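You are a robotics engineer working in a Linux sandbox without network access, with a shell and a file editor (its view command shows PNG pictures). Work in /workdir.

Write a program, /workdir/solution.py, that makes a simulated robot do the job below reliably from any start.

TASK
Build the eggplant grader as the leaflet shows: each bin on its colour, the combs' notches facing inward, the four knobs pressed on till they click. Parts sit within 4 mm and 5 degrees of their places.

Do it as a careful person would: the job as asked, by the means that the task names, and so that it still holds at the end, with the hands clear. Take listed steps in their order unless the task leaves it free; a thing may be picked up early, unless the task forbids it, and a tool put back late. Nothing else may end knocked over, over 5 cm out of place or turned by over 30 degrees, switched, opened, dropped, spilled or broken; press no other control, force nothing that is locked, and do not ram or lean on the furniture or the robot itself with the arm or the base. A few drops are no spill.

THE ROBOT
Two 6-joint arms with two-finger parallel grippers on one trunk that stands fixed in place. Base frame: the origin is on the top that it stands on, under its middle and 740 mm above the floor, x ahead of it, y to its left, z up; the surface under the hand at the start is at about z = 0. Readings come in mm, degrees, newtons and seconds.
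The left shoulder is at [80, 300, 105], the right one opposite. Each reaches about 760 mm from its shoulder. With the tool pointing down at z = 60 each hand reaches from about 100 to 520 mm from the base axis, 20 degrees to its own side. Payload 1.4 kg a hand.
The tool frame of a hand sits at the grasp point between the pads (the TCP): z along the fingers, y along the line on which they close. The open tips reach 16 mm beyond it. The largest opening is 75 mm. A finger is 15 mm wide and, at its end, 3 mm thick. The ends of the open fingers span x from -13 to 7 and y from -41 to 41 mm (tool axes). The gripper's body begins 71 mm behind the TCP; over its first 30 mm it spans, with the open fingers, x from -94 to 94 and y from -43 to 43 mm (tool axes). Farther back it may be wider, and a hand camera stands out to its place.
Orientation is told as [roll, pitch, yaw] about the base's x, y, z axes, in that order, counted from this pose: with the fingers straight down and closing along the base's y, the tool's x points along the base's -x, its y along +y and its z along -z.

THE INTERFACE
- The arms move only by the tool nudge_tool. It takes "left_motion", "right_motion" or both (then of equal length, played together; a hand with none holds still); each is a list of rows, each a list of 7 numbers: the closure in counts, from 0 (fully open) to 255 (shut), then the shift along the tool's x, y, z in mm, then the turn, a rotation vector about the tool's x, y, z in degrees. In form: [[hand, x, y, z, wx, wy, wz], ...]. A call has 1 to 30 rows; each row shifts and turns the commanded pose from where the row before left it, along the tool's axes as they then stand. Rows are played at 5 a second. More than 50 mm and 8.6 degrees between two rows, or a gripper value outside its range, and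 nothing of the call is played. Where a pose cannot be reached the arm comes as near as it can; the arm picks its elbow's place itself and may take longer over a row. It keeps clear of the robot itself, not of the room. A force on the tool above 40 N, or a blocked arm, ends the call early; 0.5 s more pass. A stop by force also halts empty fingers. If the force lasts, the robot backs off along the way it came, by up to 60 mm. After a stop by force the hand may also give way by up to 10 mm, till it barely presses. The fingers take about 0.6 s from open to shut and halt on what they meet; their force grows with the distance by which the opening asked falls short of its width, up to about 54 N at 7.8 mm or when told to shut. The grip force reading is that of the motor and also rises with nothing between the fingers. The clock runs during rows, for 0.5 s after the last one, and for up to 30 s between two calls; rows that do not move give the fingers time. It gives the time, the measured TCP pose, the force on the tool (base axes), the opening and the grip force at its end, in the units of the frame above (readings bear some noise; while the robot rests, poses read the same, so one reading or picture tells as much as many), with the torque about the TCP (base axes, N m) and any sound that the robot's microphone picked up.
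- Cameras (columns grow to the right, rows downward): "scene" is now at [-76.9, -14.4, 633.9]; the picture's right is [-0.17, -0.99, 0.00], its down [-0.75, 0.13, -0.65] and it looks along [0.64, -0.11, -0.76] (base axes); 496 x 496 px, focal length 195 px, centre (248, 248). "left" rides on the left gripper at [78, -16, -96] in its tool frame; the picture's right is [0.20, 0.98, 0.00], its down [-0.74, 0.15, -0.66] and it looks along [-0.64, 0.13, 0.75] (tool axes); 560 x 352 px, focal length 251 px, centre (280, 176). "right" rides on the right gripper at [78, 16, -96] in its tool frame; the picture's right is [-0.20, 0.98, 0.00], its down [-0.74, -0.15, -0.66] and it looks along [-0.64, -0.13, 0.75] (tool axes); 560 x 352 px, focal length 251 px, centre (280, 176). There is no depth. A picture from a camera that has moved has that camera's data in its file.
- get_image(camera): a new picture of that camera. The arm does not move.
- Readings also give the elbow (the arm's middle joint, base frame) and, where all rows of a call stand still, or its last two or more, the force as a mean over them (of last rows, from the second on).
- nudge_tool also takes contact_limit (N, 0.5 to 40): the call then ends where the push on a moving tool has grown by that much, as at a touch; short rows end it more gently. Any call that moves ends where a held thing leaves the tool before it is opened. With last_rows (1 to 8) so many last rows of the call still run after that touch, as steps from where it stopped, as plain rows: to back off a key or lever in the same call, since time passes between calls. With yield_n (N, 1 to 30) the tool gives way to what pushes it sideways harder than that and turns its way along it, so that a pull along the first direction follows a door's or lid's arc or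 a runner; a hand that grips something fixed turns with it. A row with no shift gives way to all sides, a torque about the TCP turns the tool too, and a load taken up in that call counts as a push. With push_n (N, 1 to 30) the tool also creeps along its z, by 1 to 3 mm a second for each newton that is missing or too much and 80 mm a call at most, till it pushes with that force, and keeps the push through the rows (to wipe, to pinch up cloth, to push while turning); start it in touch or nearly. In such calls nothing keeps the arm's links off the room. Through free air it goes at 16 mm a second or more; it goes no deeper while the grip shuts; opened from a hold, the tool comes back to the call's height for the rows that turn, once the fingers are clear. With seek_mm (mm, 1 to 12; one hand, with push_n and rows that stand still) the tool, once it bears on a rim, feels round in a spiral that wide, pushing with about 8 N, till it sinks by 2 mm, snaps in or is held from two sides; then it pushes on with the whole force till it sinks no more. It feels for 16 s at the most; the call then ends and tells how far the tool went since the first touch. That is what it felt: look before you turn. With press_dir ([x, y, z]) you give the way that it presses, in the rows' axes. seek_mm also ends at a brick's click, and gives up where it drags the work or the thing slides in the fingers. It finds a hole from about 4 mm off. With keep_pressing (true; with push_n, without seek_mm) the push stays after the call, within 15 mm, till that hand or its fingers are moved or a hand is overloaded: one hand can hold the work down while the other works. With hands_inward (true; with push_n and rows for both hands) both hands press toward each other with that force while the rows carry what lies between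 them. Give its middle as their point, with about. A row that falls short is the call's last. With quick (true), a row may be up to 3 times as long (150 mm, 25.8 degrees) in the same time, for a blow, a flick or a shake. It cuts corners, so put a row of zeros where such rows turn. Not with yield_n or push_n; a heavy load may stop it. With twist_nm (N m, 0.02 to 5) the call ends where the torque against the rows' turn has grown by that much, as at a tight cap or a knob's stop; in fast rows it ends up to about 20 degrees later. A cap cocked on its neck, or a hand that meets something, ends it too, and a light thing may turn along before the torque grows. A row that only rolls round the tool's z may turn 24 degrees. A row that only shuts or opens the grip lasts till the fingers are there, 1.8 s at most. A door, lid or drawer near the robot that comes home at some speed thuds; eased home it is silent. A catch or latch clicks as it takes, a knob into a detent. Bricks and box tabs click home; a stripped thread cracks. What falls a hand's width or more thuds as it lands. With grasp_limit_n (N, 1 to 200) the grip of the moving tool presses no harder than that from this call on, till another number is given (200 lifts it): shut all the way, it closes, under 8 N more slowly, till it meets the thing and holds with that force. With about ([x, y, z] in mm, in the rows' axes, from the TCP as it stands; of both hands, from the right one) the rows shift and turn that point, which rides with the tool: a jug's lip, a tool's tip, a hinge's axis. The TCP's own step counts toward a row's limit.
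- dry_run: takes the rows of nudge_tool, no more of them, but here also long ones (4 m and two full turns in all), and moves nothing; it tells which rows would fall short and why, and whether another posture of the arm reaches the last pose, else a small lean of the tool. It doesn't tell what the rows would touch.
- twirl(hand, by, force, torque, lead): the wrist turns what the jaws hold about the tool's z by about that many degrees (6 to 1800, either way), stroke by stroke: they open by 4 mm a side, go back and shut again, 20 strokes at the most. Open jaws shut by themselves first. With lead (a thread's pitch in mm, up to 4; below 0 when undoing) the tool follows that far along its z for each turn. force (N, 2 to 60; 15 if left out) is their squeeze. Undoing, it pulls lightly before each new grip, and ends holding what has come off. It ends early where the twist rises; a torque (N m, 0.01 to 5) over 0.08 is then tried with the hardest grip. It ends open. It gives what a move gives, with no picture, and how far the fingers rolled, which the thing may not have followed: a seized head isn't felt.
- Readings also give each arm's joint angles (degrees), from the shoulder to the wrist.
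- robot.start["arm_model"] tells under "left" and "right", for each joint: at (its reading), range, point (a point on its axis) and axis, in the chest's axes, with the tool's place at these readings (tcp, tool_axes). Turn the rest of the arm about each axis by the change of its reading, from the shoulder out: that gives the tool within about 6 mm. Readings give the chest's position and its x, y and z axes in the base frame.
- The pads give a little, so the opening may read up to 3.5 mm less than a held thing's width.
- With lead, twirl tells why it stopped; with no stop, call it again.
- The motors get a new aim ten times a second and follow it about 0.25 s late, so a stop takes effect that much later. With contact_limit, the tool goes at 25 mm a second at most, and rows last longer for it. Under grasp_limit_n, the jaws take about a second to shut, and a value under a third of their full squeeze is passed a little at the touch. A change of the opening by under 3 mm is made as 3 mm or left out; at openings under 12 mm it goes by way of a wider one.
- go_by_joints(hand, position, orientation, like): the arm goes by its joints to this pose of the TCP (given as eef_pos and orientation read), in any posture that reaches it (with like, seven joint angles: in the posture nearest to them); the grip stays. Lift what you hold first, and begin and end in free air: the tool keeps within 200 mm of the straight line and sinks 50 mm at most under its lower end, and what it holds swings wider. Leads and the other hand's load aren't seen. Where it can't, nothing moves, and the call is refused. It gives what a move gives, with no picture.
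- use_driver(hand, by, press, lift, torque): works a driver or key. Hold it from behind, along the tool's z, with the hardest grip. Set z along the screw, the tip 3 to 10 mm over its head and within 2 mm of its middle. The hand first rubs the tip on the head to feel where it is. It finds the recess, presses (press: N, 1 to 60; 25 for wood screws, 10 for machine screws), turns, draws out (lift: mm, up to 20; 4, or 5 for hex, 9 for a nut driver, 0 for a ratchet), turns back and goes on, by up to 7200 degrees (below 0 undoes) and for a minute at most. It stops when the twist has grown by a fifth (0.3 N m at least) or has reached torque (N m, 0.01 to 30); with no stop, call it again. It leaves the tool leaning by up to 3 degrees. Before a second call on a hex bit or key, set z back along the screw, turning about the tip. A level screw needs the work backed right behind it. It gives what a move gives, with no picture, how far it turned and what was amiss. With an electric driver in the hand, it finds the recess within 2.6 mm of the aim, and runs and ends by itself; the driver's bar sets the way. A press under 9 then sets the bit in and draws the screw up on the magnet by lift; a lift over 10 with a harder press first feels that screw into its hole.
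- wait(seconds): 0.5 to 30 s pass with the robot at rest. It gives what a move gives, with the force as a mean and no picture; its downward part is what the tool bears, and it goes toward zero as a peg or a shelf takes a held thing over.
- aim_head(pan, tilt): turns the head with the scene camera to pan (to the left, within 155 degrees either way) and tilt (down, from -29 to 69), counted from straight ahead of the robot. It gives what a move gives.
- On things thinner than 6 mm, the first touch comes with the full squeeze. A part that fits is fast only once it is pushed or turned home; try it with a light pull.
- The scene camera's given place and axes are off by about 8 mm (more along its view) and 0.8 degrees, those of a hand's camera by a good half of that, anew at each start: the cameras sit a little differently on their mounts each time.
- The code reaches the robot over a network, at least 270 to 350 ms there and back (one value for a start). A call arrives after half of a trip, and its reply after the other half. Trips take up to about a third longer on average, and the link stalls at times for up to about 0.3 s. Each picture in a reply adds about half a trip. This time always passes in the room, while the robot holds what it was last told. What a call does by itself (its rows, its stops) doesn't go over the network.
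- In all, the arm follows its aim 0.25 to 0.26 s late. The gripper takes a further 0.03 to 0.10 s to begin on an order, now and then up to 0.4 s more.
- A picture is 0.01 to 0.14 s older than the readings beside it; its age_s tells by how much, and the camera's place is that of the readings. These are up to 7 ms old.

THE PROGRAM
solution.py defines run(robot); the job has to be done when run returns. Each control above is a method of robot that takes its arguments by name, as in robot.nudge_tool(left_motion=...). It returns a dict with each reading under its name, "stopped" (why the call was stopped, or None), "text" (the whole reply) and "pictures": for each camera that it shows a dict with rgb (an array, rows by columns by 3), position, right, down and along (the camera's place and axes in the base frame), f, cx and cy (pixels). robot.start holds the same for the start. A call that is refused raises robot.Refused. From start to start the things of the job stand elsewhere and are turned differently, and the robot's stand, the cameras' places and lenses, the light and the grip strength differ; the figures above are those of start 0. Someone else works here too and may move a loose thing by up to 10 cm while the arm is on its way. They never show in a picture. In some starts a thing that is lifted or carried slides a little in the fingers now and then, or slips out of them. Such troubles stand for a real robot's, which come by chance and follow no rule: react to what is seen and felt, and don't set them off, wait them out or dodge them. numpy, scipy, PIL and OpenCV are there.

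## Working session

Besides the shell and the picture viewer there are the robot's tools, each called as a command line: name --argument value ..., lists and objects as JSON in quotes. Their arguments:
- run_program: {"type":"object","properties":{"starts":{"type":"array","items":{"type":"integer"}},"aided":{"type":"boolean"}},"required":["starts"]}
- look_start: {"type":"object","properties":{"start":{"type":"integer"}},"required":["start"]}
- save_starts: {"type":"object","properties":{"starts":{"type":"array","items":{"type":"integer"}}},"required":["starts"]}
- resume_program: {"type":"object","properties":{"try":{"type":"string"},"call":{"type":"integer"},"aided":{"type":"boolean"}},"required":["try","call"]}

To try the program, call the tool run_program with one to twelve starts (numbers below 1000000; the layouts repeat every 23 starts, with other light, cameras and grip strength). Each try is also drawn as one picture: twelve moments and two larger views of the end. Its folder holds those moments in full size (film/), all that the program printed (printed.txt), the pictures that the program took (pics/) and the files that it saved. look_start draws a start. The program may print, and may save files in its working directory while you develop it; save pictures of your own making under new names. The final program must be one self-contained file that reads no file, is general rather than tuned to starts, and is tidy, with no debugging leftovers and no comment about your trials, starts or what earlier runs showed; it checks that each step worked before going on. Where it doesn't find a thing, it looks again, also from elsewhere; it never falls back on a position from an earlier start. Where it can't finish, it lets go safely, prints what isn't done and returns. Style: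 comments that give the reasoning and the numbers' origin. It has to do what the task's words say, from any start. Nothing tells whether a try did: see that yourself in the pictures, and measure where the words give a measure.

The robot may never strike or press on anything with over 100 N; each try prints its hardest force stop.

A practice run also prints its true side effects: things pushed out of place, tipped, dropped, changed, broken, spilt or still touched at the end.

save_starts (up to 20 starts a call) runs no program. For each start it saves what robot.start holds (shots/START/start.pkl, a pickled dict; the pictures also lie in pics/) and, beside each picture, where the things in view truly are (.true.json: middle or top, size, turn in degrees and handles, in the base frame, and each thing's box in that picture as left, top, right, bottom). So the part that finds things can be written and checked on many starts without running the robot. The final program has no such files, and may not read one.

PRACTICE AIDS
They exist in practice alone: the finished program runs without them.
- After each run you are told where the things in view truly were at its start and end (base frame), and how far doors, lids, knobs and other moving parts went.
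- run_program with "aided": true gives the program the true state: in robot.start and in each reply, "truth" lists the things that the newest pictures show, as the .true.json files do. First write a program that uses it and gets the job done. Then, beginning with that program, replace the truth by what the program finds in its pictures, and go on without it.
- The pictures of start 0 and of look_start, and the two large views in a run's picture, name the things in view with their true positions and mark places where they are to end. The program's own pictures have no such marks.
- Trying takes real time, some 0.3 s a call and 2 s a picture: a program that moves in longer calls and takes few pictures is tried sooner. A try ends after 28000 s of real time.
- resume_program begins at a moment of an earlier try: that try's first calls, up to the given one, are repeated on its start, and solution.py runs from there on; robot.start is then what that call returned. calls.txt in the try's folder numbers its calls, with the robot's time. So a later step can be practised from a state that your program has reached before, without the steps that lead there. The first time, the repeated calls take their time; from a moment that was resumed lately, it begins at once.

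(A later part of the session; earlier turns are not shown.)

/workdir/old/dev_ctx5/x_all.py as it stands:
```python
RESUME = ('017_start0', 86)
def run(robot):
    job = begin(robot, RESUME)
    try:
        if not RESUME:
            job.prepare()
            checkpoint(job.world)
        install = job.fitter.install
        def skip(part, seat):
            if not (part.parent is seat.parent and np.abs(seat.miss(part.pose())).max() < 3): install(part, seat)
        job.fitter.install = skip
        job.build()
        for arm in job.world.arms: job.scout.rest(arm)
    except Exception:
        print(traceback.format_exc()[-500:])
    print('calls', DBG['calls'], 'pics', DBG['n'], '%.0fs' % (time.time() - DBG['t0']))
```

```bash
cd /workdir; cat dev/p65_grips.py dev/p70_plan.py
```

```text
# ---------------------------------------------------------------------------
# How the parts may be held, and where they belong
# ---------------------------------------------------------------------------

BACK_OFF = 45.0              # a hand comes and goes this far along its fingers
LEANS = np.arange(-52.5, 53, 7.5)
HALF_TURN = flat(0, 0, 180)


def backed(T, distance=BACK_OFF):
    return T @ pose((0, 0, -distance))


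def raised(T, height):
    return T + height * (pose(UP) - np.eye(4))


def placed(T, balls):
    """Centres (..., n, 3) of balls that ride with the poses T (..., 4, 4)."""
    return balls[:, :3] @ np.swapaxes(T[..., :3, :3], -1, -2) + T[..., None, :3, 3]


class Grips:
    """The tool poses, in a part's axes, at which it can be pinched, each with a cost."""

    def __init__(self, shape, pinches, width, wide, weight, alike=(np.eye(4), HALF_TURN)):
        """pinches: (point, direction of closing, cost); wide: the opening to come with;
        weight: in N, as the arm feels it; alike: the turns that leave the part looking the same."""
        self.width, self.wide, self.weight, self.alike = width, wide, weight, np.array(alike)
        self.loose = max(width + 8, 13.0)         # smaller openings are reached by way of a wider one
        poses, costs = [], []
        for point, across, cost in pinches:
            for y in (across, -across):
                for lean in LEANS:
                    z = rot(y, lean) @ unit(y * y[2] - UP)
                    poses.append(pose(point - PINCH * z, np.c_[np.cross(y, z), y, z]))
                    costs.append(cost + (lean / 45) ** 2)
        poses, room = np.array(poses), np.inf
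        for hand in HANDS:
            balls = hand_balls(hand, wide)
            for back in (0, 15, 30):
                far = shape.distance(placed(backed(poses, back), balls), balls[:, 3] + 12)
                room = np.minimum(room, (far - 1.15 * balls[:, 3]).min(1))
        self.poses = poses[room > 2.5]
        self.costs = (costs + ramp(room, 6, 2.5))[room > 2.5]
        corners = shape.hull()
        edges = [dotted([a, b], 10) for a in corners for b in corners if (b > a).sum() == 1 and (b >= a).all()]
        self.outline = np.unique(np.concatenate(edges), axis=0)


def bin_grips(shape):
    """By a wall, which slopes by 2 degrees: the gap between two bins is too narrow for a finger."""
    pinches = []
    for k in (-1, 1):
        pinches += [(np.array([k * 26.35, y, 30]), rot("y", 2 * k)[:, 0], abs(y) / 40) for y in (-30, -15, 0, 15, 30)]
        pinches += [(np.array([x, k * 73.8, 30]), rot("x", -2.4 * k)[:, 1], 2.0) for x in (-10, 0, 10)]
    return Grips(shape, pinches, 3.0, 24.0, 0.5)


def comb_grips(shape, colour):
    """Below the pockets; the farther from the middle, the more its weight twists it in the fingers."""
    pinches = [(np.array([0, y, COMB_TOP[colour] - 21]), np.eye(3)[0], (y / 28) ** 2) for y in range(-50, 51, 10)]
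    return Grips(shape, pinches, 16.0, 34.0, COMB_TOP[colour] / 44, [np.eye(4)])


def rod_grips(shape):
    pinches = [(np.array([0.0, y, 0]), rot("y", roll)[:, 0], (y / 25) ** 2 + (roll / 45) ** 2)
               for y in (-30, -15, 0, 15, 30) for roll in range(-40, 41, 10)]
    return Grips(shape, pinches, 2 * ROD_RADIUS, 22.0, 0.6,
                 [pose(R=rot("z", end) @ rot("y", roll)) for end in (0, 180) for roll in range(-80, 81, 10)])


def keeper_grips(shape):
    pinches = [(np.array([0, y, z]), np.eye(3)[0], (y / 40) ** 2 + (z - 8.5) / 4)
               for y in range(-60, 61, 15) for z in (8.5, 10, 11.5)]
    return Grips(shape, pinches, 16.0, 34.0, 0.4)


def knob_grips(shape):
    pinches = [(z * UP, rot("z", yaw)[:, 0], (z - 9) / 4) for yaw in range(0, 180, 15) for z in (9, 10.5, 12)]
    return Grips(shape, pinches, 2 * KNOB_RADIUS, 36.0, 0.0, [flat(0, 0, yaw) for yaw in range(0, 360, 15)])


# The part's ends (across, along, up; from their places) before and after one of them goes in,
# and how far off (across, along) that end may be for it.
Stage = namedtuple("Stage", "hover sunk window")


class Seat:
    """Where a part belongs: a pose in its parent's axes."""

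    def __init__(self, parent, T, depth, ends, window=(1.0, 1.0), slide=0.0, lift=None):
        """depth: how far the part sinks after it can first touch; ends: [(point of the part, what takes it)];
        slide: how far short of its stop the first end may go in; lift: height at which it is in the open."""
        self.parent, self.T, self.depth, self.ends = parent, T, depth, ends
        self.window, self.slide, self.lift = np.array(window), slide, lift or depth + 20
        self.roomy = min(window) > 2 and not slide

    def points(self):
        return np.array([point for point, _ in self.ends], float)

    def takers(self):
        return list(dict.fromkeys(taker for _, taker in self.ends if taker))

    def relative(self):
        return self.T

    def pose(self):
        return self.parent.pose() @ self.relative() if self.parent else self.relative()

    def _axes(self):
        """Level axes: across, along (from the first end to the last) and up."""
        along = unit(self.pose()[:3, 1] * [1, 1, 0]) * (-1 if self.ends[0][0][1] > 0 else 1)
        return np.c_[np.cross(along, UP), along, UP]

    def miss(self, T):
        """How far from their places the ends are with the part at T."""
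        return (apply(T, self.points()) - apply(self.pose(), self.points())) @ self._axes()

    def missed_by(self, miss):
        """The part's pose at which its ends are that far from their places."""
        T = self.pose()
        ends = apply(T, self.points())
        to = ends + miss @ self._axes().T
        R = turn(np.degrees(np.cross(unit(ends[-1] - ends[0]), unit(to[-1] - to[0])))) @ T[:3, :3]
        return pose(to[0] - R @ self.points()[0], R)

    def stages(self):
        """A long part goes in one end first, so that only one thing at a time has to be hit.

        Where it can, that end enters short of its stop and then slides up against it, which frees
        the other end lengthwise; the sides then guide it down like the blades of scissors.
        """
        def at(slide, heights, lowest):
            return np.array([(0, slide, max(self.depth + height, lowest)) for height in heights[:len(self.ends)]])

        if self.roomy:
            return [Stage(at(0, (2, 2), 0.5), at(0, (-5, -5), 0.5), self.window)]
        first = Stage(at(self.slide, (2, 11), 0.5), at(self.slide, (-6, 3), -0.5), self.window)
        if self.slide:
            beyond = -0.8 * self.slide             # the soft wrist makes a newton or less of this
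            return [first, Stage(at(beyond, (-6.5, 3), 0.5), at(beyond, (-11, -9), -0.5), self.window)]
        return [first, Stage(at(0, (-7, 2), 0.5), at(0, (-12, -6), -0.5), self.window)][:len(self.ends)]

    def ends_in(self, T):
        """How many of the ends, from the first on, have gone in with the part at T."""
        return int(np.cumprod(self.miss(T)[:, 2] < max(self.depth - 2.4, 3.0)).sum())


class RodSeat(Seat):
    """Between a pocket of the tall comb and the one across from it, wherever the combs stand."""

    def __init__(self, base, combs, number):
        # A rod is round, so it finds its pocket from some millimetres off.
        ends = [((0, -ROD_HALF, 0), combs[0]), ((0, ROD_HALF, 0), combs[1])]
        super().__init__(base, None, POCKET_DEPTH, ends, (3.0, 4.0), 4.5)
        self.pockets = [(comb, (POCKET_BACK, k * POCKETS[comb.colour][number], COMB_TOP[comb.colour] - POCKET_DEPTH + ROD_RADIUS))
                        for comb, k in zip(combs, (1, -1))]

    def relative(self):
        a, b = (apply(comb.relative(), pocket) for comb, pocket in self.pockets)
        along = unit(b - a)
        across = unit(np.cross(along, UP))
        return pose((a + b) / 2, np.c_[across, along, np.cross(across, along)])


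class Hunt:
    """Where an opening may truly be, given the spots at which a part has failed to go in."""

    SPOTS = np.mgrid[-3:3.1:0.25, -3:3.1:0.25].reshape(2, -1).T

    def __init__(self, window):
        self.window = window
        self.odds = (1 + (self.SPOTS ** 2).sum(1)) ** -2.5      # pictures place it within a millimetre, mostly

    def _hits(self, landings):
        return np.exp(-0.7 * cdist(landings / self.window, self.SPOTS / self.window) ** 3)

    def aim(self):
        return self.SPOTS[(self._hits(self.SPOTS) @ self.odds).argmax()]

    def failed(self, landing):
        self.odds = self.odds * (1 - 0.9 * self._hits(landing[None])[0])


# ---------------------------------------------------------------------------
# Planning: keeping clear, routes, views and grasps
# ---------------------------------------------------------------------------

FREE_AREA = ((-330, 640), (-570, 480))     # clear of the walls; so is the table around things that lie beyond
TRAVEL_GAP = 15.0                          # mm: more than a moving arm strays from its path
REST = np.array([0.0, -33.0, 104.0, 63.0, 90.0, 0.0])      # the hand drawn in, 260 mm up
JOINT_WEIGHT = np.array([7.0, 7.0, 6.0, 3.5, 3.5, 2.0])    # about the mm that a degree moves the hand

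Move = namedtuple("Move", "cost arm grasp alike seat")


class Planner:
    def __init__(self, world):
        self.world, self.random = world, world.random

    def clearance(self, arm, q, opening=None, ignore=(), floor=0.0, others=None):
        """For joint angles (n, 6): the least distance from the arm and its load to anything, up to 30 mm.

        others: the balls of the other arm, if not as it stands.
        """
        world, q = self.world, np.reshape(q, (-1, 6))
        if len(q) > 200:
            return np.concatenate([self.clearance(arm, part, opening, ignore, floor, others)
                                   for part in np.array_split(q, len(q) // 200 + 1)])
        hand = hand_balls(arm.name, opening or arm.opening())
        if arm.held and arm.held not in ignore:
            load = apply(arm.held.relative(), arm.held.grips.outline)
            hand = np.r_[hand, np.c_[load, np.zeros(len(load))]]
        T, points, axes = arm.chain(q)
        links, in_hand = link_balls(points, axes), placed(T, hand)
        centres = np.concatenate([links[:, 2:, :3], in_hand], 1)
        radii = np.r_[link_balls(*chain(arm.name, REST)[1:])[2:, 3] + 8, hand[:, 3] + 4 * (hand[:, 3] > 0)]
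        things = [t for t in world.known() if t.parent is not arm and t not in ignore]
        bodies = [(t.shape, t.pose()) for t in things] + [(world.stand, np.eye(4))]
        hulls = [apply(T, shape.hull()) for shape, T in bodies]
        area = np.array(FREE_AREA, float).T
        for t in world.known():
            if not t.parent and t.name != "leaflet":
                corners = apply(t.pose(), t.shape.hull())[:, :2]
                area = np.array([np.minimum(area[0], corners.min(0) - 65), np.maximum(area[1], corners.max(0) + 65)])
        inside = np.minimum(centres[..., :2] - area[0], area[1] - centres[..., :2]).min(-1)
        above = centres[..., 2] - floor * (np.arange(len(radii)) > 2)      # the upper arm cannot rise
        room = np.minimum(np.minimum(above, inside) - radii, 30.0)
        for (shape, T), hull in zip(bodies, hulls):
            low, high = hull.min(0), hull.max(0)
            near = np.nonzero(centres[..., 2] - radii < high[2] + 30)
            some, reach = centres[near], radii[near[1]] + 30
            rows = ((some[:, :2] > low[:2] - reach[:, None]) & (some[:, :2] < high[:2] + reach[:, None])).all(1)
            near, reach = (near[0][rows], near[1][rows]), reach[rows]
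            room[near] = np.minimum(room[near], shape.distance(apply(inv(T), some[rows]), reach) - reach + 30)
        room = room.min(1)
        # The robot refuses poses that come near itself.
        own = np.linalg.norm(in_hand[:, ::3, None] - links[:, None, :6, :3], axis=3) - hand[::3, 3, None] - links[:, None, :6, 3]
        others = world.other(arm).balls() if others is None else others
        others = others[(others[:, 3] > 0) | (np.arange(len(others)) % 4 == 0)]
        rows = (radii > 0) | (np.arange(len(radii)) % 4 == 0)
        apart = cdist(centres[:, rows].reshape(-1, 3), others[:, :3]) - others[:, 3]
        apart = apart.min(1).reshape(len(q), rows.sum()) - radii[rows]
        return np.minimum(room, np.minimum(own.min((1, 2), initial=99) - 5, apart.min(1) - 10))

    # --- routes

    def route(self, arm, goal, floor=0.0):
        """Corners of a path in joint space that keeps clear, or None.  It may begin and end in a tight spot."""
        start = arm.joints()
        ends = fk(arm.name, [start, goal])[:, :3, 3]
        tight = self.clearance(arm, [start, goal], floor=floor)
        if self.clearance(arm, goal, floor=-10) < 0:
            return None

        def free(q):
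            far = cdist(fk(arm.name, q)[:, :3, 3], ends)
            return self.clearance(arm, q, floor=floor) >= np.minimum(TRAVEL_GAP, (tight - 2 + 0.2 * far).min(1))

        def passable(a, b):
            q = np.linspace(a, b, int(sweep(arm.name, a, b) / 9) + 3)
            return free(q[2::5]).all() and free(q).all()

        if passable(start, goal):
            return [goal]
        for count, width in ((60, 1.0), (250, 2.0)):
            nodes = start + self.random.uniform(-0.4, 1.4, (count, 1)).clip(0, 1) * (goal - start)
            nodes[:, 1:4] += self.random.uniform(0, 0.9, (count, 1)) * (REST - nodes)[:, 1:4]
            nodes += width * self.random.normal(size=(count, 6)) * [4, 4, 4, 6, 6, 8]
            nodes = nodes[joint_room(nodes) > 2]
            nodes = np.r_[[start, goal], nodes[self.clearance(arm, nodes, floor=floor) > TRAVEL_GAP + 5]]
            lengths = cdist(nodes * JOINT_WEIGHT, nodes * JOINT_WEIGHT) + 60
            lengths[0, 1] = lengths[1, 0] = np.inf
            checked = set()
            for _ in range(count):                 # only the edges of the shortest path so far are checked
                before, path = dijkstra(lengths, indices=0, return_predecessors=True)[1], [1]
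                while before[path[0]] >= 0:
                    path.insert(0, before[path[0]])
                if len(path) == 1:
                    break
                for a, b in zip(path, path[1:]):
                    if (a, b) not in checked and not passable(nodes[a], nodes[b]):
                        lengths[a, b] = lengths[b, a] = np.inf
                        break
                    checked.add((a, b))
                else:
                    return list(nodes[path[1:]])
        return None

    def way_out(self, arm, T, least):
        """The tool pose straight above T, by least or more, from which the arm can best travel."""
        heights = least + np.arange(0, 90, 10.0)
        q = arm.solve(np.array([raised(T, height) for height in heights]))
        count = max(int(np.cumprod(joint_room(q) > 1).sum()), 1)
        room = self.clearance(arm, np.nan_to_num(q[:count]))
        return raised(T, heights[np.argmax(np.minimum(room, TRAVEL_GAP + 3) - 0.02 * heights[:count])])

    # --- views

    def _clear_ones(self, arm, q, **options):
        q = q[(joint_room(q) > 4) & (np.abs(q[:, 0]) < 100)]
        return q[self.clearance(arm, q, **options) >= TRAVEL_GAP + 5] if len(q) else q

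    def views(self, arm, target, distances, **options):
        """Joint angles, in the clear, at which the target lies in the picture's free half, beyond the fingers."""
        count, picture = 5000, arm.picture
        pixels = self.random.uniform([picture.centre[0] - 110, 50], [picture.centre[0] + 110, 130], (count, 2))
        cameras = np.tile(np.eye(4), (count, 1, 1))
        cameras[:, :3, :3] = Rotation.from_quat(self.random.normal(size=(count, 4))).as_matrix()
        sight = np.einsum("nij,nj->ni", cameras[:, :3, :3], unit(picture.rays(pixels)))
        cameras[:, :3, 3] = target - sight * self.random.uniform(*distances, (count, 1))
        return self._clear_ones(arm, arm.solve(cameras[sight[:, 2] < -0.1] @ inv(arm.lens())), **options)

    def blur(self, eye, thing, ends):
        """For each (point, other thing): how unsure a picture leaves the point's place on the other (3 x 3)."""
        world = self.world
        outline = world.outline(eye, [thing] + list({other for _, other in ends if other}))
        known = np.diag(spread(4, 4, 3, 3) ** -2)
        well_inside = eye.picture.inside(outline.pixels, 25)      # the view will not be just as planned

        def unsure(what, frame):
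            rows = (outline.body == world.numbers([what])[0]) & well_inside
            return np.linalg.inv(outline.information(rows, frame) + known)[:3, :3]

        frames = [inv(eye.camera()) @ pose(apply(thing.pose(), point)) for point, _ in ends]
        return np.array([unsure(thing, frame) + (unsure(other, frame) if other else 0)
                         for frame, (_, other) in zip(frames, ends)])

    def best_views(self, arm, targets, distances, thing, ends, besides=None, **options):
        """Views of these targets; first those that add most to what the camera besides shows of the ends."""
        given = np.linalg.inv(self.blur(besides, thing, ends)) if besides else 0

        def rated(q):
            with arm.imagined_at(q):
                unsure = np.linalg.inv(np.linalg.inv(self.blur(arm, thing, ends)) + given)
            way = np.linalg.norm((q - arm.joints()) * JOINT_WEIGHT)
            return np.einsum("nii,i->", unsure, [1, 1, 0.4]) * (1 + way / 1500), tuple(q)

        views = np.concatenate([self.views(arm, target, distances, **options) for target in targets])
        best = sorted(map(rated, self.random.permutation(views)[:50 if besides else 30]))
        for width in (5.0, 3.0) if besides and best else ():
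            near = np.repeat([q for _, q in best[:3]], 20, axis=0) + self.random.normal(0, width, (20 * len(best[:3]), 6))
            best = sorted(best + list(map(rated, self.random.permutation(self._clear_ones(arm, near, **options))[:18])))
        return [np.array(q) for _, q in best]

    # --- grasps

    def _strain(self, arm, tools, lift):
        """A cost for working at these tool poses, by the nearness of joint stops; infinite if out of reach."""
        room = np.min([joint_room(arm.solve(T)) for T in (tools, backed(tools), raised(tools, lift))], 0)
        return np.where(room > 3, 2 * ramp(room, 18, 3) ** 2, np.inf)

    def _crowding(self, arm, tools, part, opening):
        """A cost for the nearness of other things to the hand, at these poses and on the way there."""
        q = arm.solve(np.array([backed(tools, back) for back in (0, 20, BACK_OFF)]))
        with self.world.other(arm).imagined_at(REST):
            others = self.world.other(arm).balls()[:3]
        room = self.clearance(arm, q, opening, [part], floor=-8, others=others).reshape(3, -1).min(0)
        balls = hand_balls(arm.name, opening)
        lowest = (placed(tools, balls)[..., 2] - 1.2 * balls[:, 3]).min(1)
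        return np.where((room > 2) & (lowest > 1), 2 * ramp(room, 9, 2), np.inf)

    def _costs(self, arm, part, T, seat):
        """Costs [alike, grasp] of taking a part from T to a seat, the things around left aside."""
        grips = part.grips
        there = seat.pose() @ grips.alike[:, None] @ grips.poses
        # A rod that was taken from one side and is put down from the other has its fingers askew.
        askew = (there[..., 2, 1] / 0.6) ** 2 + np.where(there[..., 2, 2] > -0.5, np.inf, 0)
        return grips.costs + self._strain(arm, T @ grips.poses, 35) + self._strain(arm, there, seat.lift) + askew

    def ease(self, part, T, seat):
        return min(self._costs(arm, part, T, seat).min() for arm in self.world.arms)

    def direct(self, part, T, seat, banned=()):
        """The cheapest Move that takes a part from T to a seat in one grasp, or None."""
        grips, moves = part.grips, []
        for arm in self.world.arms:
            costs = self._costs(arm, part, T, seat)
            for other, grasp in banned:
                if other is arm:
                    costs += 3 * np.exp(-np.linalg.norm(grips.poses[:, :3, :3] - grasp[:3, :3], axis=(1, 2)) ** 2 / 0.2)
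            usable = np.argsort(costs.min(0))[:min(np.isfinite(costs.min(0)).sum(), 250)]
            if not len(usable):
                continue
            costs = costs[:, usable] + self._crowding(arm, T @ grips.poses[usable], part, grips.wide)
            best = np.argsort(costs, axis=None)[:min(np.isfinite(costs).sum(), 250)]
            if not len(best):
                continue
            alike, grasp = np.unravel_index(best, costs.shape)
            there = seat.pose() @ grips.alike[alike] @ grips.poses[usable[grasp]]
            total = costs[alike, grasp] + self._crowding(arm, there, part, grips.loose)
            k = total.argmin()
            if np.isfinite(total[k]):
                moves.append(Move(total[k], arm, grips.poses[usable[grasp[k]]], grips.alike[alike[k]], seat))
        return min(moves, key=lambda move: move.cost, default=None)

    def free_spots(self, part, count=400):
        """Seats for a part on the table, with room around."""
        world, height = self.world, -part.shape.low[2]
        spots = np.array([flat(*v, height) for v in self.random.uniform([110, -480, 0], [540, 380, 360], (count, 3))])
        points = placed(spots, part.grips.outline)
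        room = np.min([shape.distance(apply(inv(T), points), 40).min(1) for shape, T in
                       [(t.shape, t.pose()) for t in world.known() if t is not part] + [(world.stand, np.eye(4))]], 0)
        room = np.minimum(room, (np.array(FREE_AREA)[:, 1] - 30 - points[..., :2]).min((1, 2)))
        return [Seat(None, T, 0.0, [((0, 0, 0), None)], (12.0, 12.0))
                for T in spots[(room > 25) & (points[..., 0].min(1) > 40)]]

    def move(self, part, seat, banned=()):
        """The next Move toward a seat: there, or to a spot on the table from which it can be taken anew."""
        T = part.pose()
        best = self.direct(part, T, seat, banned)
        if best and best.cost < 6:
            return best

        def promise(spot):
            return self.ease(part, T, spot) + self.ease(part, spot.pose(), seat)

        spots = self.free_spots(part, 3000 if len(part.grips.alike) < 3 else 100)
        for hope, k in sorted((promise(spot), k) for k, spot in enumerate(spots))[:12]:
            if best and hope + 4 > best.cost:
                break
            first, second = self.direct(part, T, spots[k], banned), self.direct(part, spots[k].pose(), seat)
            if first and second and (not best or first.cost + second.cost + 4 < best.cost):
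                best = first._replace(cost=first.cost + second.cost + 4)
        return best
```

```bash
cd /workdir; cat dev/debug.py dev/x_all.py build.sh lg.sh
```

```text
# ===== development only =====
import pickle, time, os, traceback
np.set_printoptions(precision=1, suppress=True, linewidth=200)
exec(open('/workdir/dev/draw.py').read())
DBG = dict(n=0, calls=0, t0=time.time(), pics=0)
def log(*a):
    print('[%d p%d %.0fs]' % (DBG['calls'], DBG['n'], time.time() - DBG['t0']), *a, file=DBG.setdefault('f', open('log.txt', 'a')), flush=True)
def state(w):
    own = w.things + w.arms
    return dict(x=w.belief.x.copy(), P=w.belief.P.copy(),
                things=[(own.index(t.parent) if t.parent else None, t.anchor, t.confirmed, t.missed) for t in w.things], viewpoints=[list(t.viewpoints) for t in w.things], at_work=[own.index(t) for t in w.at_work],
                arms=[dict({k: np.copy(getattr(a, k)) for k in ('read', 'moments', 'lead', 'lag', 'push', 'command', 'given_mount')}, width=a.width, closure=a.closure,
                           command_known=a.command_known, held=own.index(a.held) if a.held else None) for a in w.arms], head=w.head.picture.camera)
def set_state(w, s):
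    own = w.things + w.arms
    w.belief.x, w.belief.P = s['x'].copy(), s['P'].copy()
    for t, (p, a, c, m) in zip(w.things, s['things']):
        t.parent, t.anchor, t.confirmed, t.missed = (None if p is None else own[p]), a, c, m
    for t, v in zip(w.things, s.get('viewpoints', [[]] * 99)): t.viewpoints = list(v)
    w.at_work = [own[i] for i in s.get('at_work', [])]
    for a, d in zip(w.arms, s['arms']):
        for k, v in d.items(): setattr(a, k, v)
        a.held = None if d['held'] is None else own[d['held']]
    w.head.picture.camera = s['head']
def begin(robot, resume=None):
    '''resume: (run folder name, calls)'''
    spy = Spy(robot)
    if resume:
        d = '/workdir/runs/' + resume[0]
        spy.start = pickle.load(open(d + '/start.pkl' if os.path.exists(d + '/start.pkl') else '/workdir/shots/%s/start.pkl' % d.split('start')[1], 'rb'))
    pickle.dump({k: v for k, v in spy.start.items()}, open('start.pkl', 'wb'))
    job = Job(spy)
    if resume:
        f = d + ('/after_%03d.pkl' % resume[1] if len(resume) == 2 else '/snap/%03d_after.pkl' % resume[2])
        set_state(job.world, pickle.load(open(f, 'rb'))); DBG['calls'] = resume[1]
    pickle.dump(state(job.world), open('first.pkl', 'wb')); DBG['world'] = job.world
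    return job
def checkpoint(w):
    pickle.dump(state(w), open('after_%03d.pkl' % DBG['calls'], 'wb'))
class Spy:
    def __init__(s, r): s.r = r; s.start = r.start; s.Refused = r.Refused
    def __getattr__(s, name):
        def call(**k):
            DBG['calls'] += 1
            r = getattr(s.r, name)(**k); DBG['last'] = r
            if r.get('stopped') or 'out of reach' in r['text'] or r.get('sound'): log('CALL', name, r.get('stopped'), r.get('sound'), ' | '.join(l for l in r['text'].split('\n') if not l.startswith(('left_', 'right_', 'chest', 'head', 't:')))[:400])
            return r
        return call
def wrap_method(cls, name, after=None, before=None):
    f = getattr(cls, name)
    def g(self, *a, **k):
        if before: before(self, *a, **k)
        r = f(self, *a, **k)
        if after: after(self, r, *a, **k)
        return r
    setattr(cls, name, g)
def _snap(w, r, eye):
    DBG['n'] += 1
    os.makedirs('snap', exist_ok=True)
    d = DBG['last']['pictures'][eye.name]
    pickle.dump(dict(state=state(w), eye=eye.name, pic=d, calls=DBG['calls'], truth=DBG['last'].get('truth')), open('snap/%03d.pkl' % DBG['n'], 'wb'))
def _after(w, eye):
    pickle.dump(state(w), open('snap/%03d_after.pkl' % DBG['n'], 'wb'))
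def short(t): return t.name.replace(' ', '')[:7]
TRUE_NAME = {'bin': 'size bin', 'comb': ('tall comb', 'short comb'), 'rod': 'grading rod', 'bar': 'keeper bar', 'knob': 'push knob'}
def versus(w, part, truth):
    '''true middle in the base's axes, estimate minus truth'''
    if isinstance(truth, dict): truth = truth.get('things')
    for t in truth or []:
        if t['name'] == 'grader base': DBG['base'] = t
    if not truth or 'base' not in DBG or not part.found(): return ''
    B = flat(*DBG['base']['centre'][:2], DBG['base']['yaw']); mine = inv(w.things[1].pose()) @ part.pose()
    mid = apply(mine, (part.shape.low + part.shape.high) / 2)
    c = [(np.linalg.norm(apply(inv(B), t['centre']) - mid), i) for i, t in enumerate(truth) if t['name'] in TRUE_NAME[part.name.split()[-1]]]
    if not c or min(c)[0] > 40: return ''
    t = truth[min(c)[1]]; true = apply(inv(B), t['centre'])
    zs = apply(mine, part.shape.hull())[:, 2]
    return 'TRUE %s z%s tilt %s | est-true %s z %.1f %.1f' % (true, t['foot_top_z'], t['tilt'], mid - true, zs.min(), zs.max())
def _study(w, r, eye):
    for a in w.arms:
        if a.held: DBG['part'] = a.held
    v = versus(w, DBG['part'], DBG['last'].get('truth')) if 'part' in DBG else ''
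    if v: log('        ', v)
    _after(w, eye); log('  look', eye.name, ' '.join(short(t) for t in w.things if t.seen), 'MISSED ' + ' '.join(short(t) for t in w.things if t.missed) if any(t.missed for t in w.things) else '')
def _find(w, r, eye, t, *a, **k):
    _after(w, eye)
    if r: log('  found', t.name, eye.name, '%.2f' % r, t.pose()[:3, 3], '%.0f' % yaw_of(t.pose()))
if not globals().get('OFFLINE'):
    wrap_method(World, 'snap', _snap)
    wrap_method(World, 'study', _study)
    wrap_method(World, 'find', _find)
    wrap_method(World, 'sight_fingers', lambda w, r, arm: (_after(w, arm), log('  fingers', arm.name, r, w.belief.x[arm.mount])))
    wrap_method(World, 'align', lambda w, r, eye, t: (_after(w, eye), log('  align', eye.name, '%.2f' % r, w.belief.x[eye.offset], t.pose()[:3, 3])))
    wrap_method(World, 'verify', lambda w, r, eye, t: r and (_after(w, eye), log('  confirmed', t.name, t.pose()[:3, 3], '%.0f' % yaw_of(t.pose()))))
    wrap_method(Planner, 'route', lambda p, r, arm, goal, *a: log('  route', arm.name, None if r is None else len(r), fk(arm.name, goal)[:3, 3]))
    wrap_method(Mishap, '__init__', lambda e, r, *a: log('MISHAP', *a))
def tool_info(T):
    return 'lean %.0f' % np.degrees(np.arccos(-T[2, 2]))
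def _go(a, r, T, **k):
    d = difference(a.pose(), T)
    log('    go', a.name, r, 'err', d, 'F', a.force, 'w %.1f' % a.width)
def _ends_in(s, r, T):
    log('   ENDS IN', r, s.miss(T).ravel())
if not globals().get('OFFLINE'):
    wrap_method(Fitter, 'install', before=lambda f, part, seat: log('INSTALL', part.name, part.pose()[:3, 3], '->', seat.pose()[:3, 3]))
    wrap_method(Planner, 'move', lambda p, r, part, seat, *a: log(' move', None if not r else '%s cost %.1f %s %s grasp %s %s' % (r.arm.name, r.cost, 'direct' if r.seat is seat else 'via %s' % r.seat.T[:2, 3], tool_info(part.pose() @ r.grasp), apply(r.grasp, PINCH * UP), tool_info(r.seat.pose() @ r.alike @ r.grasp))))
    wrap_method(Arm, 'go', _go)
    wrap_method(Seat, 'ends_in', _ends_in)
    wrap_method(Fitter, '_hover', lambda f, r, part, arm, seat, end, miss, eye: log('   hover', end, 'aim', miss[end], 'is', seat.miss(part.pose()).ravel()))
    wrap_method(Fitter, '_take_hold', before=lambda f, arm, part, move: log('  held width %.1f' % arm.width, untwist(inv(arm.pose()) @ part.pose() @ move.grasp)))
    wrap_method(Fitter, 'sits', lambda f, r, part, seat: log(' SITS', part.name, r, seat.miss(part.pose()).ravel()))
    wrap_method(Fitter, 'install', lambda f, r, part, seat: pickle.dump(state(f.world), open('after_%03d.pkl' % DBG['calls'], 'wb')))
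# ----- event recorder: everything that changes the belief, so that runs can be replayed offline
EVENTS = []
def _ref(w, v):
    own = w.things + w.arms + [w.head, w]
    for i, o in enumerate(own):
        if v is o: return ('@', i)
    if isinstance(v, Move): return ('@move', _ref(w, v.arm), v.grasp, v.alike)
    if isinstance(v, list) and v and isinstance(v[0], Thing): return ('@list', [_ref(w, t) for t in v])
    if isinstance(v, dict): return {k: x for k, x in v.items() if k not in ('pictures', 'truth', 'text')}
    if isinstance(v, Fitter): return ('@fitter',)
    return v
def _deref(job, v):
    w = job.world
    if isinstance(v, tuple) and v and isinstance(v[0], str):
        if v[0] == '@': return (w.things + w.arms + [w.head, w])[v[1]]
        if v[0] == '@move': return Move(0, _deref(job, v[1]), v[2], v[3], None)
        if v[0] == '@list': return [_deref(job, t) for t in v[1]]
        if v[0] == '@fitter': return job.fitter
    return v
def record(cls, name):
    f = getattr(cls, name)
    def g(self, *a, **k):
        w = DBG.get('world')
        if w and not DBG.get('depth'):
            EVENTS.append(dict(name=name, args=[_ref(w, v) for v in (self,) + a], kw={n: _ref(w, v) for n, v in k.items()}, calls=DBG['calls'], n=DBG['n'],
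                               held=[_ref(w, x.held) for x in w.arms], at_work=[_ref(w, t) for t in w.at_work],
                               found=[t.anchor is not None for t in w.things], confirmed=[t.confirmed for t in w.things]))
        DBG['depth'] = DBG.get('depth', 0) + 1
        try: return f(self, *a, **k)
        finally: DBG['depth'] -= 1
    setattr(cls, name, g)
if not globals().get('OFFLINE'):
    for c, names in ((World, 'note snap study find verify align sight_fingers'), (Fitter, '_take_hold'), (Thing, 'put attach loosen rests_at')):
        for name in names.split(): record(c, name)
def save_events():
    pickle.dump(EVENTS, open('events.pkl', 'wb'))
RESUME = ('019_start0', 342)
def run(robot):
    job = begin(robot, RESUME)
    try:
        if not RESUME:
            job.prepare()
            checkpoint(job.world)
        install = job.fitter.install
        def skip(part, seat):
            if not (part.parent is seat.parent and np.abs(seat.miss(part.pose())).max() < 3): install(part, seat)
        job.fitter.install = skip
        fill = job.fill
        def fill_rest(seats, parts):
            seats, parts = list(seats), list(parts)
            for seat in list(seats):
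                for part in parts:
                    if part.parent is seat.parent and min(np.abs(seat.miss(part.pose() @ T)).max() for T in (np.eye(4), HALF_TURN)) < 4: seats.remove(seat); parts.remove(part); break
            fill(seats, parts)
        job.fill = fill_rest
        job.build()
        for arm in job.world.arms: job.scout.rest(arm)
    except Exception:
        print(traceback.format_exc()[-500:])
    save_events()
    print('calls', DBG['calls'], 'pics', DBG['n'], '%.0fs' % (time.time() - DBG['t0']))
#!/bin/bash
# build.sh            -> final solution.py;  build.sh x_name -> with debug layer and that experiment's run()
cd /workdir
if [ -z "$1" ]; then cat dev/p[0-9]*.py > solution.py; else cat dev/p[0-9]*.py dev/debug.py dev/$1.py > solution.py; fi
python3 -m py_compile solution.py && wc -l solution.py
#!/bin/bash
# lg.sh run from-pattern [max lines] : compact log
f=$(ls -d /workdir/runs/$(printf %03d ${1%%_*})_start${2})/log.txt; shift; shift
sed -n "/${1:-.}/,\$p" $f | grep -Ev "${3:-look|route}" | sed -E 's/ +/ /g; s/\[ /[/g; s/ \]/]/g; s/ [0-9]+s\]/]/; s/True //' | cut -c1-${4:-150} | head -${2:-100}
```

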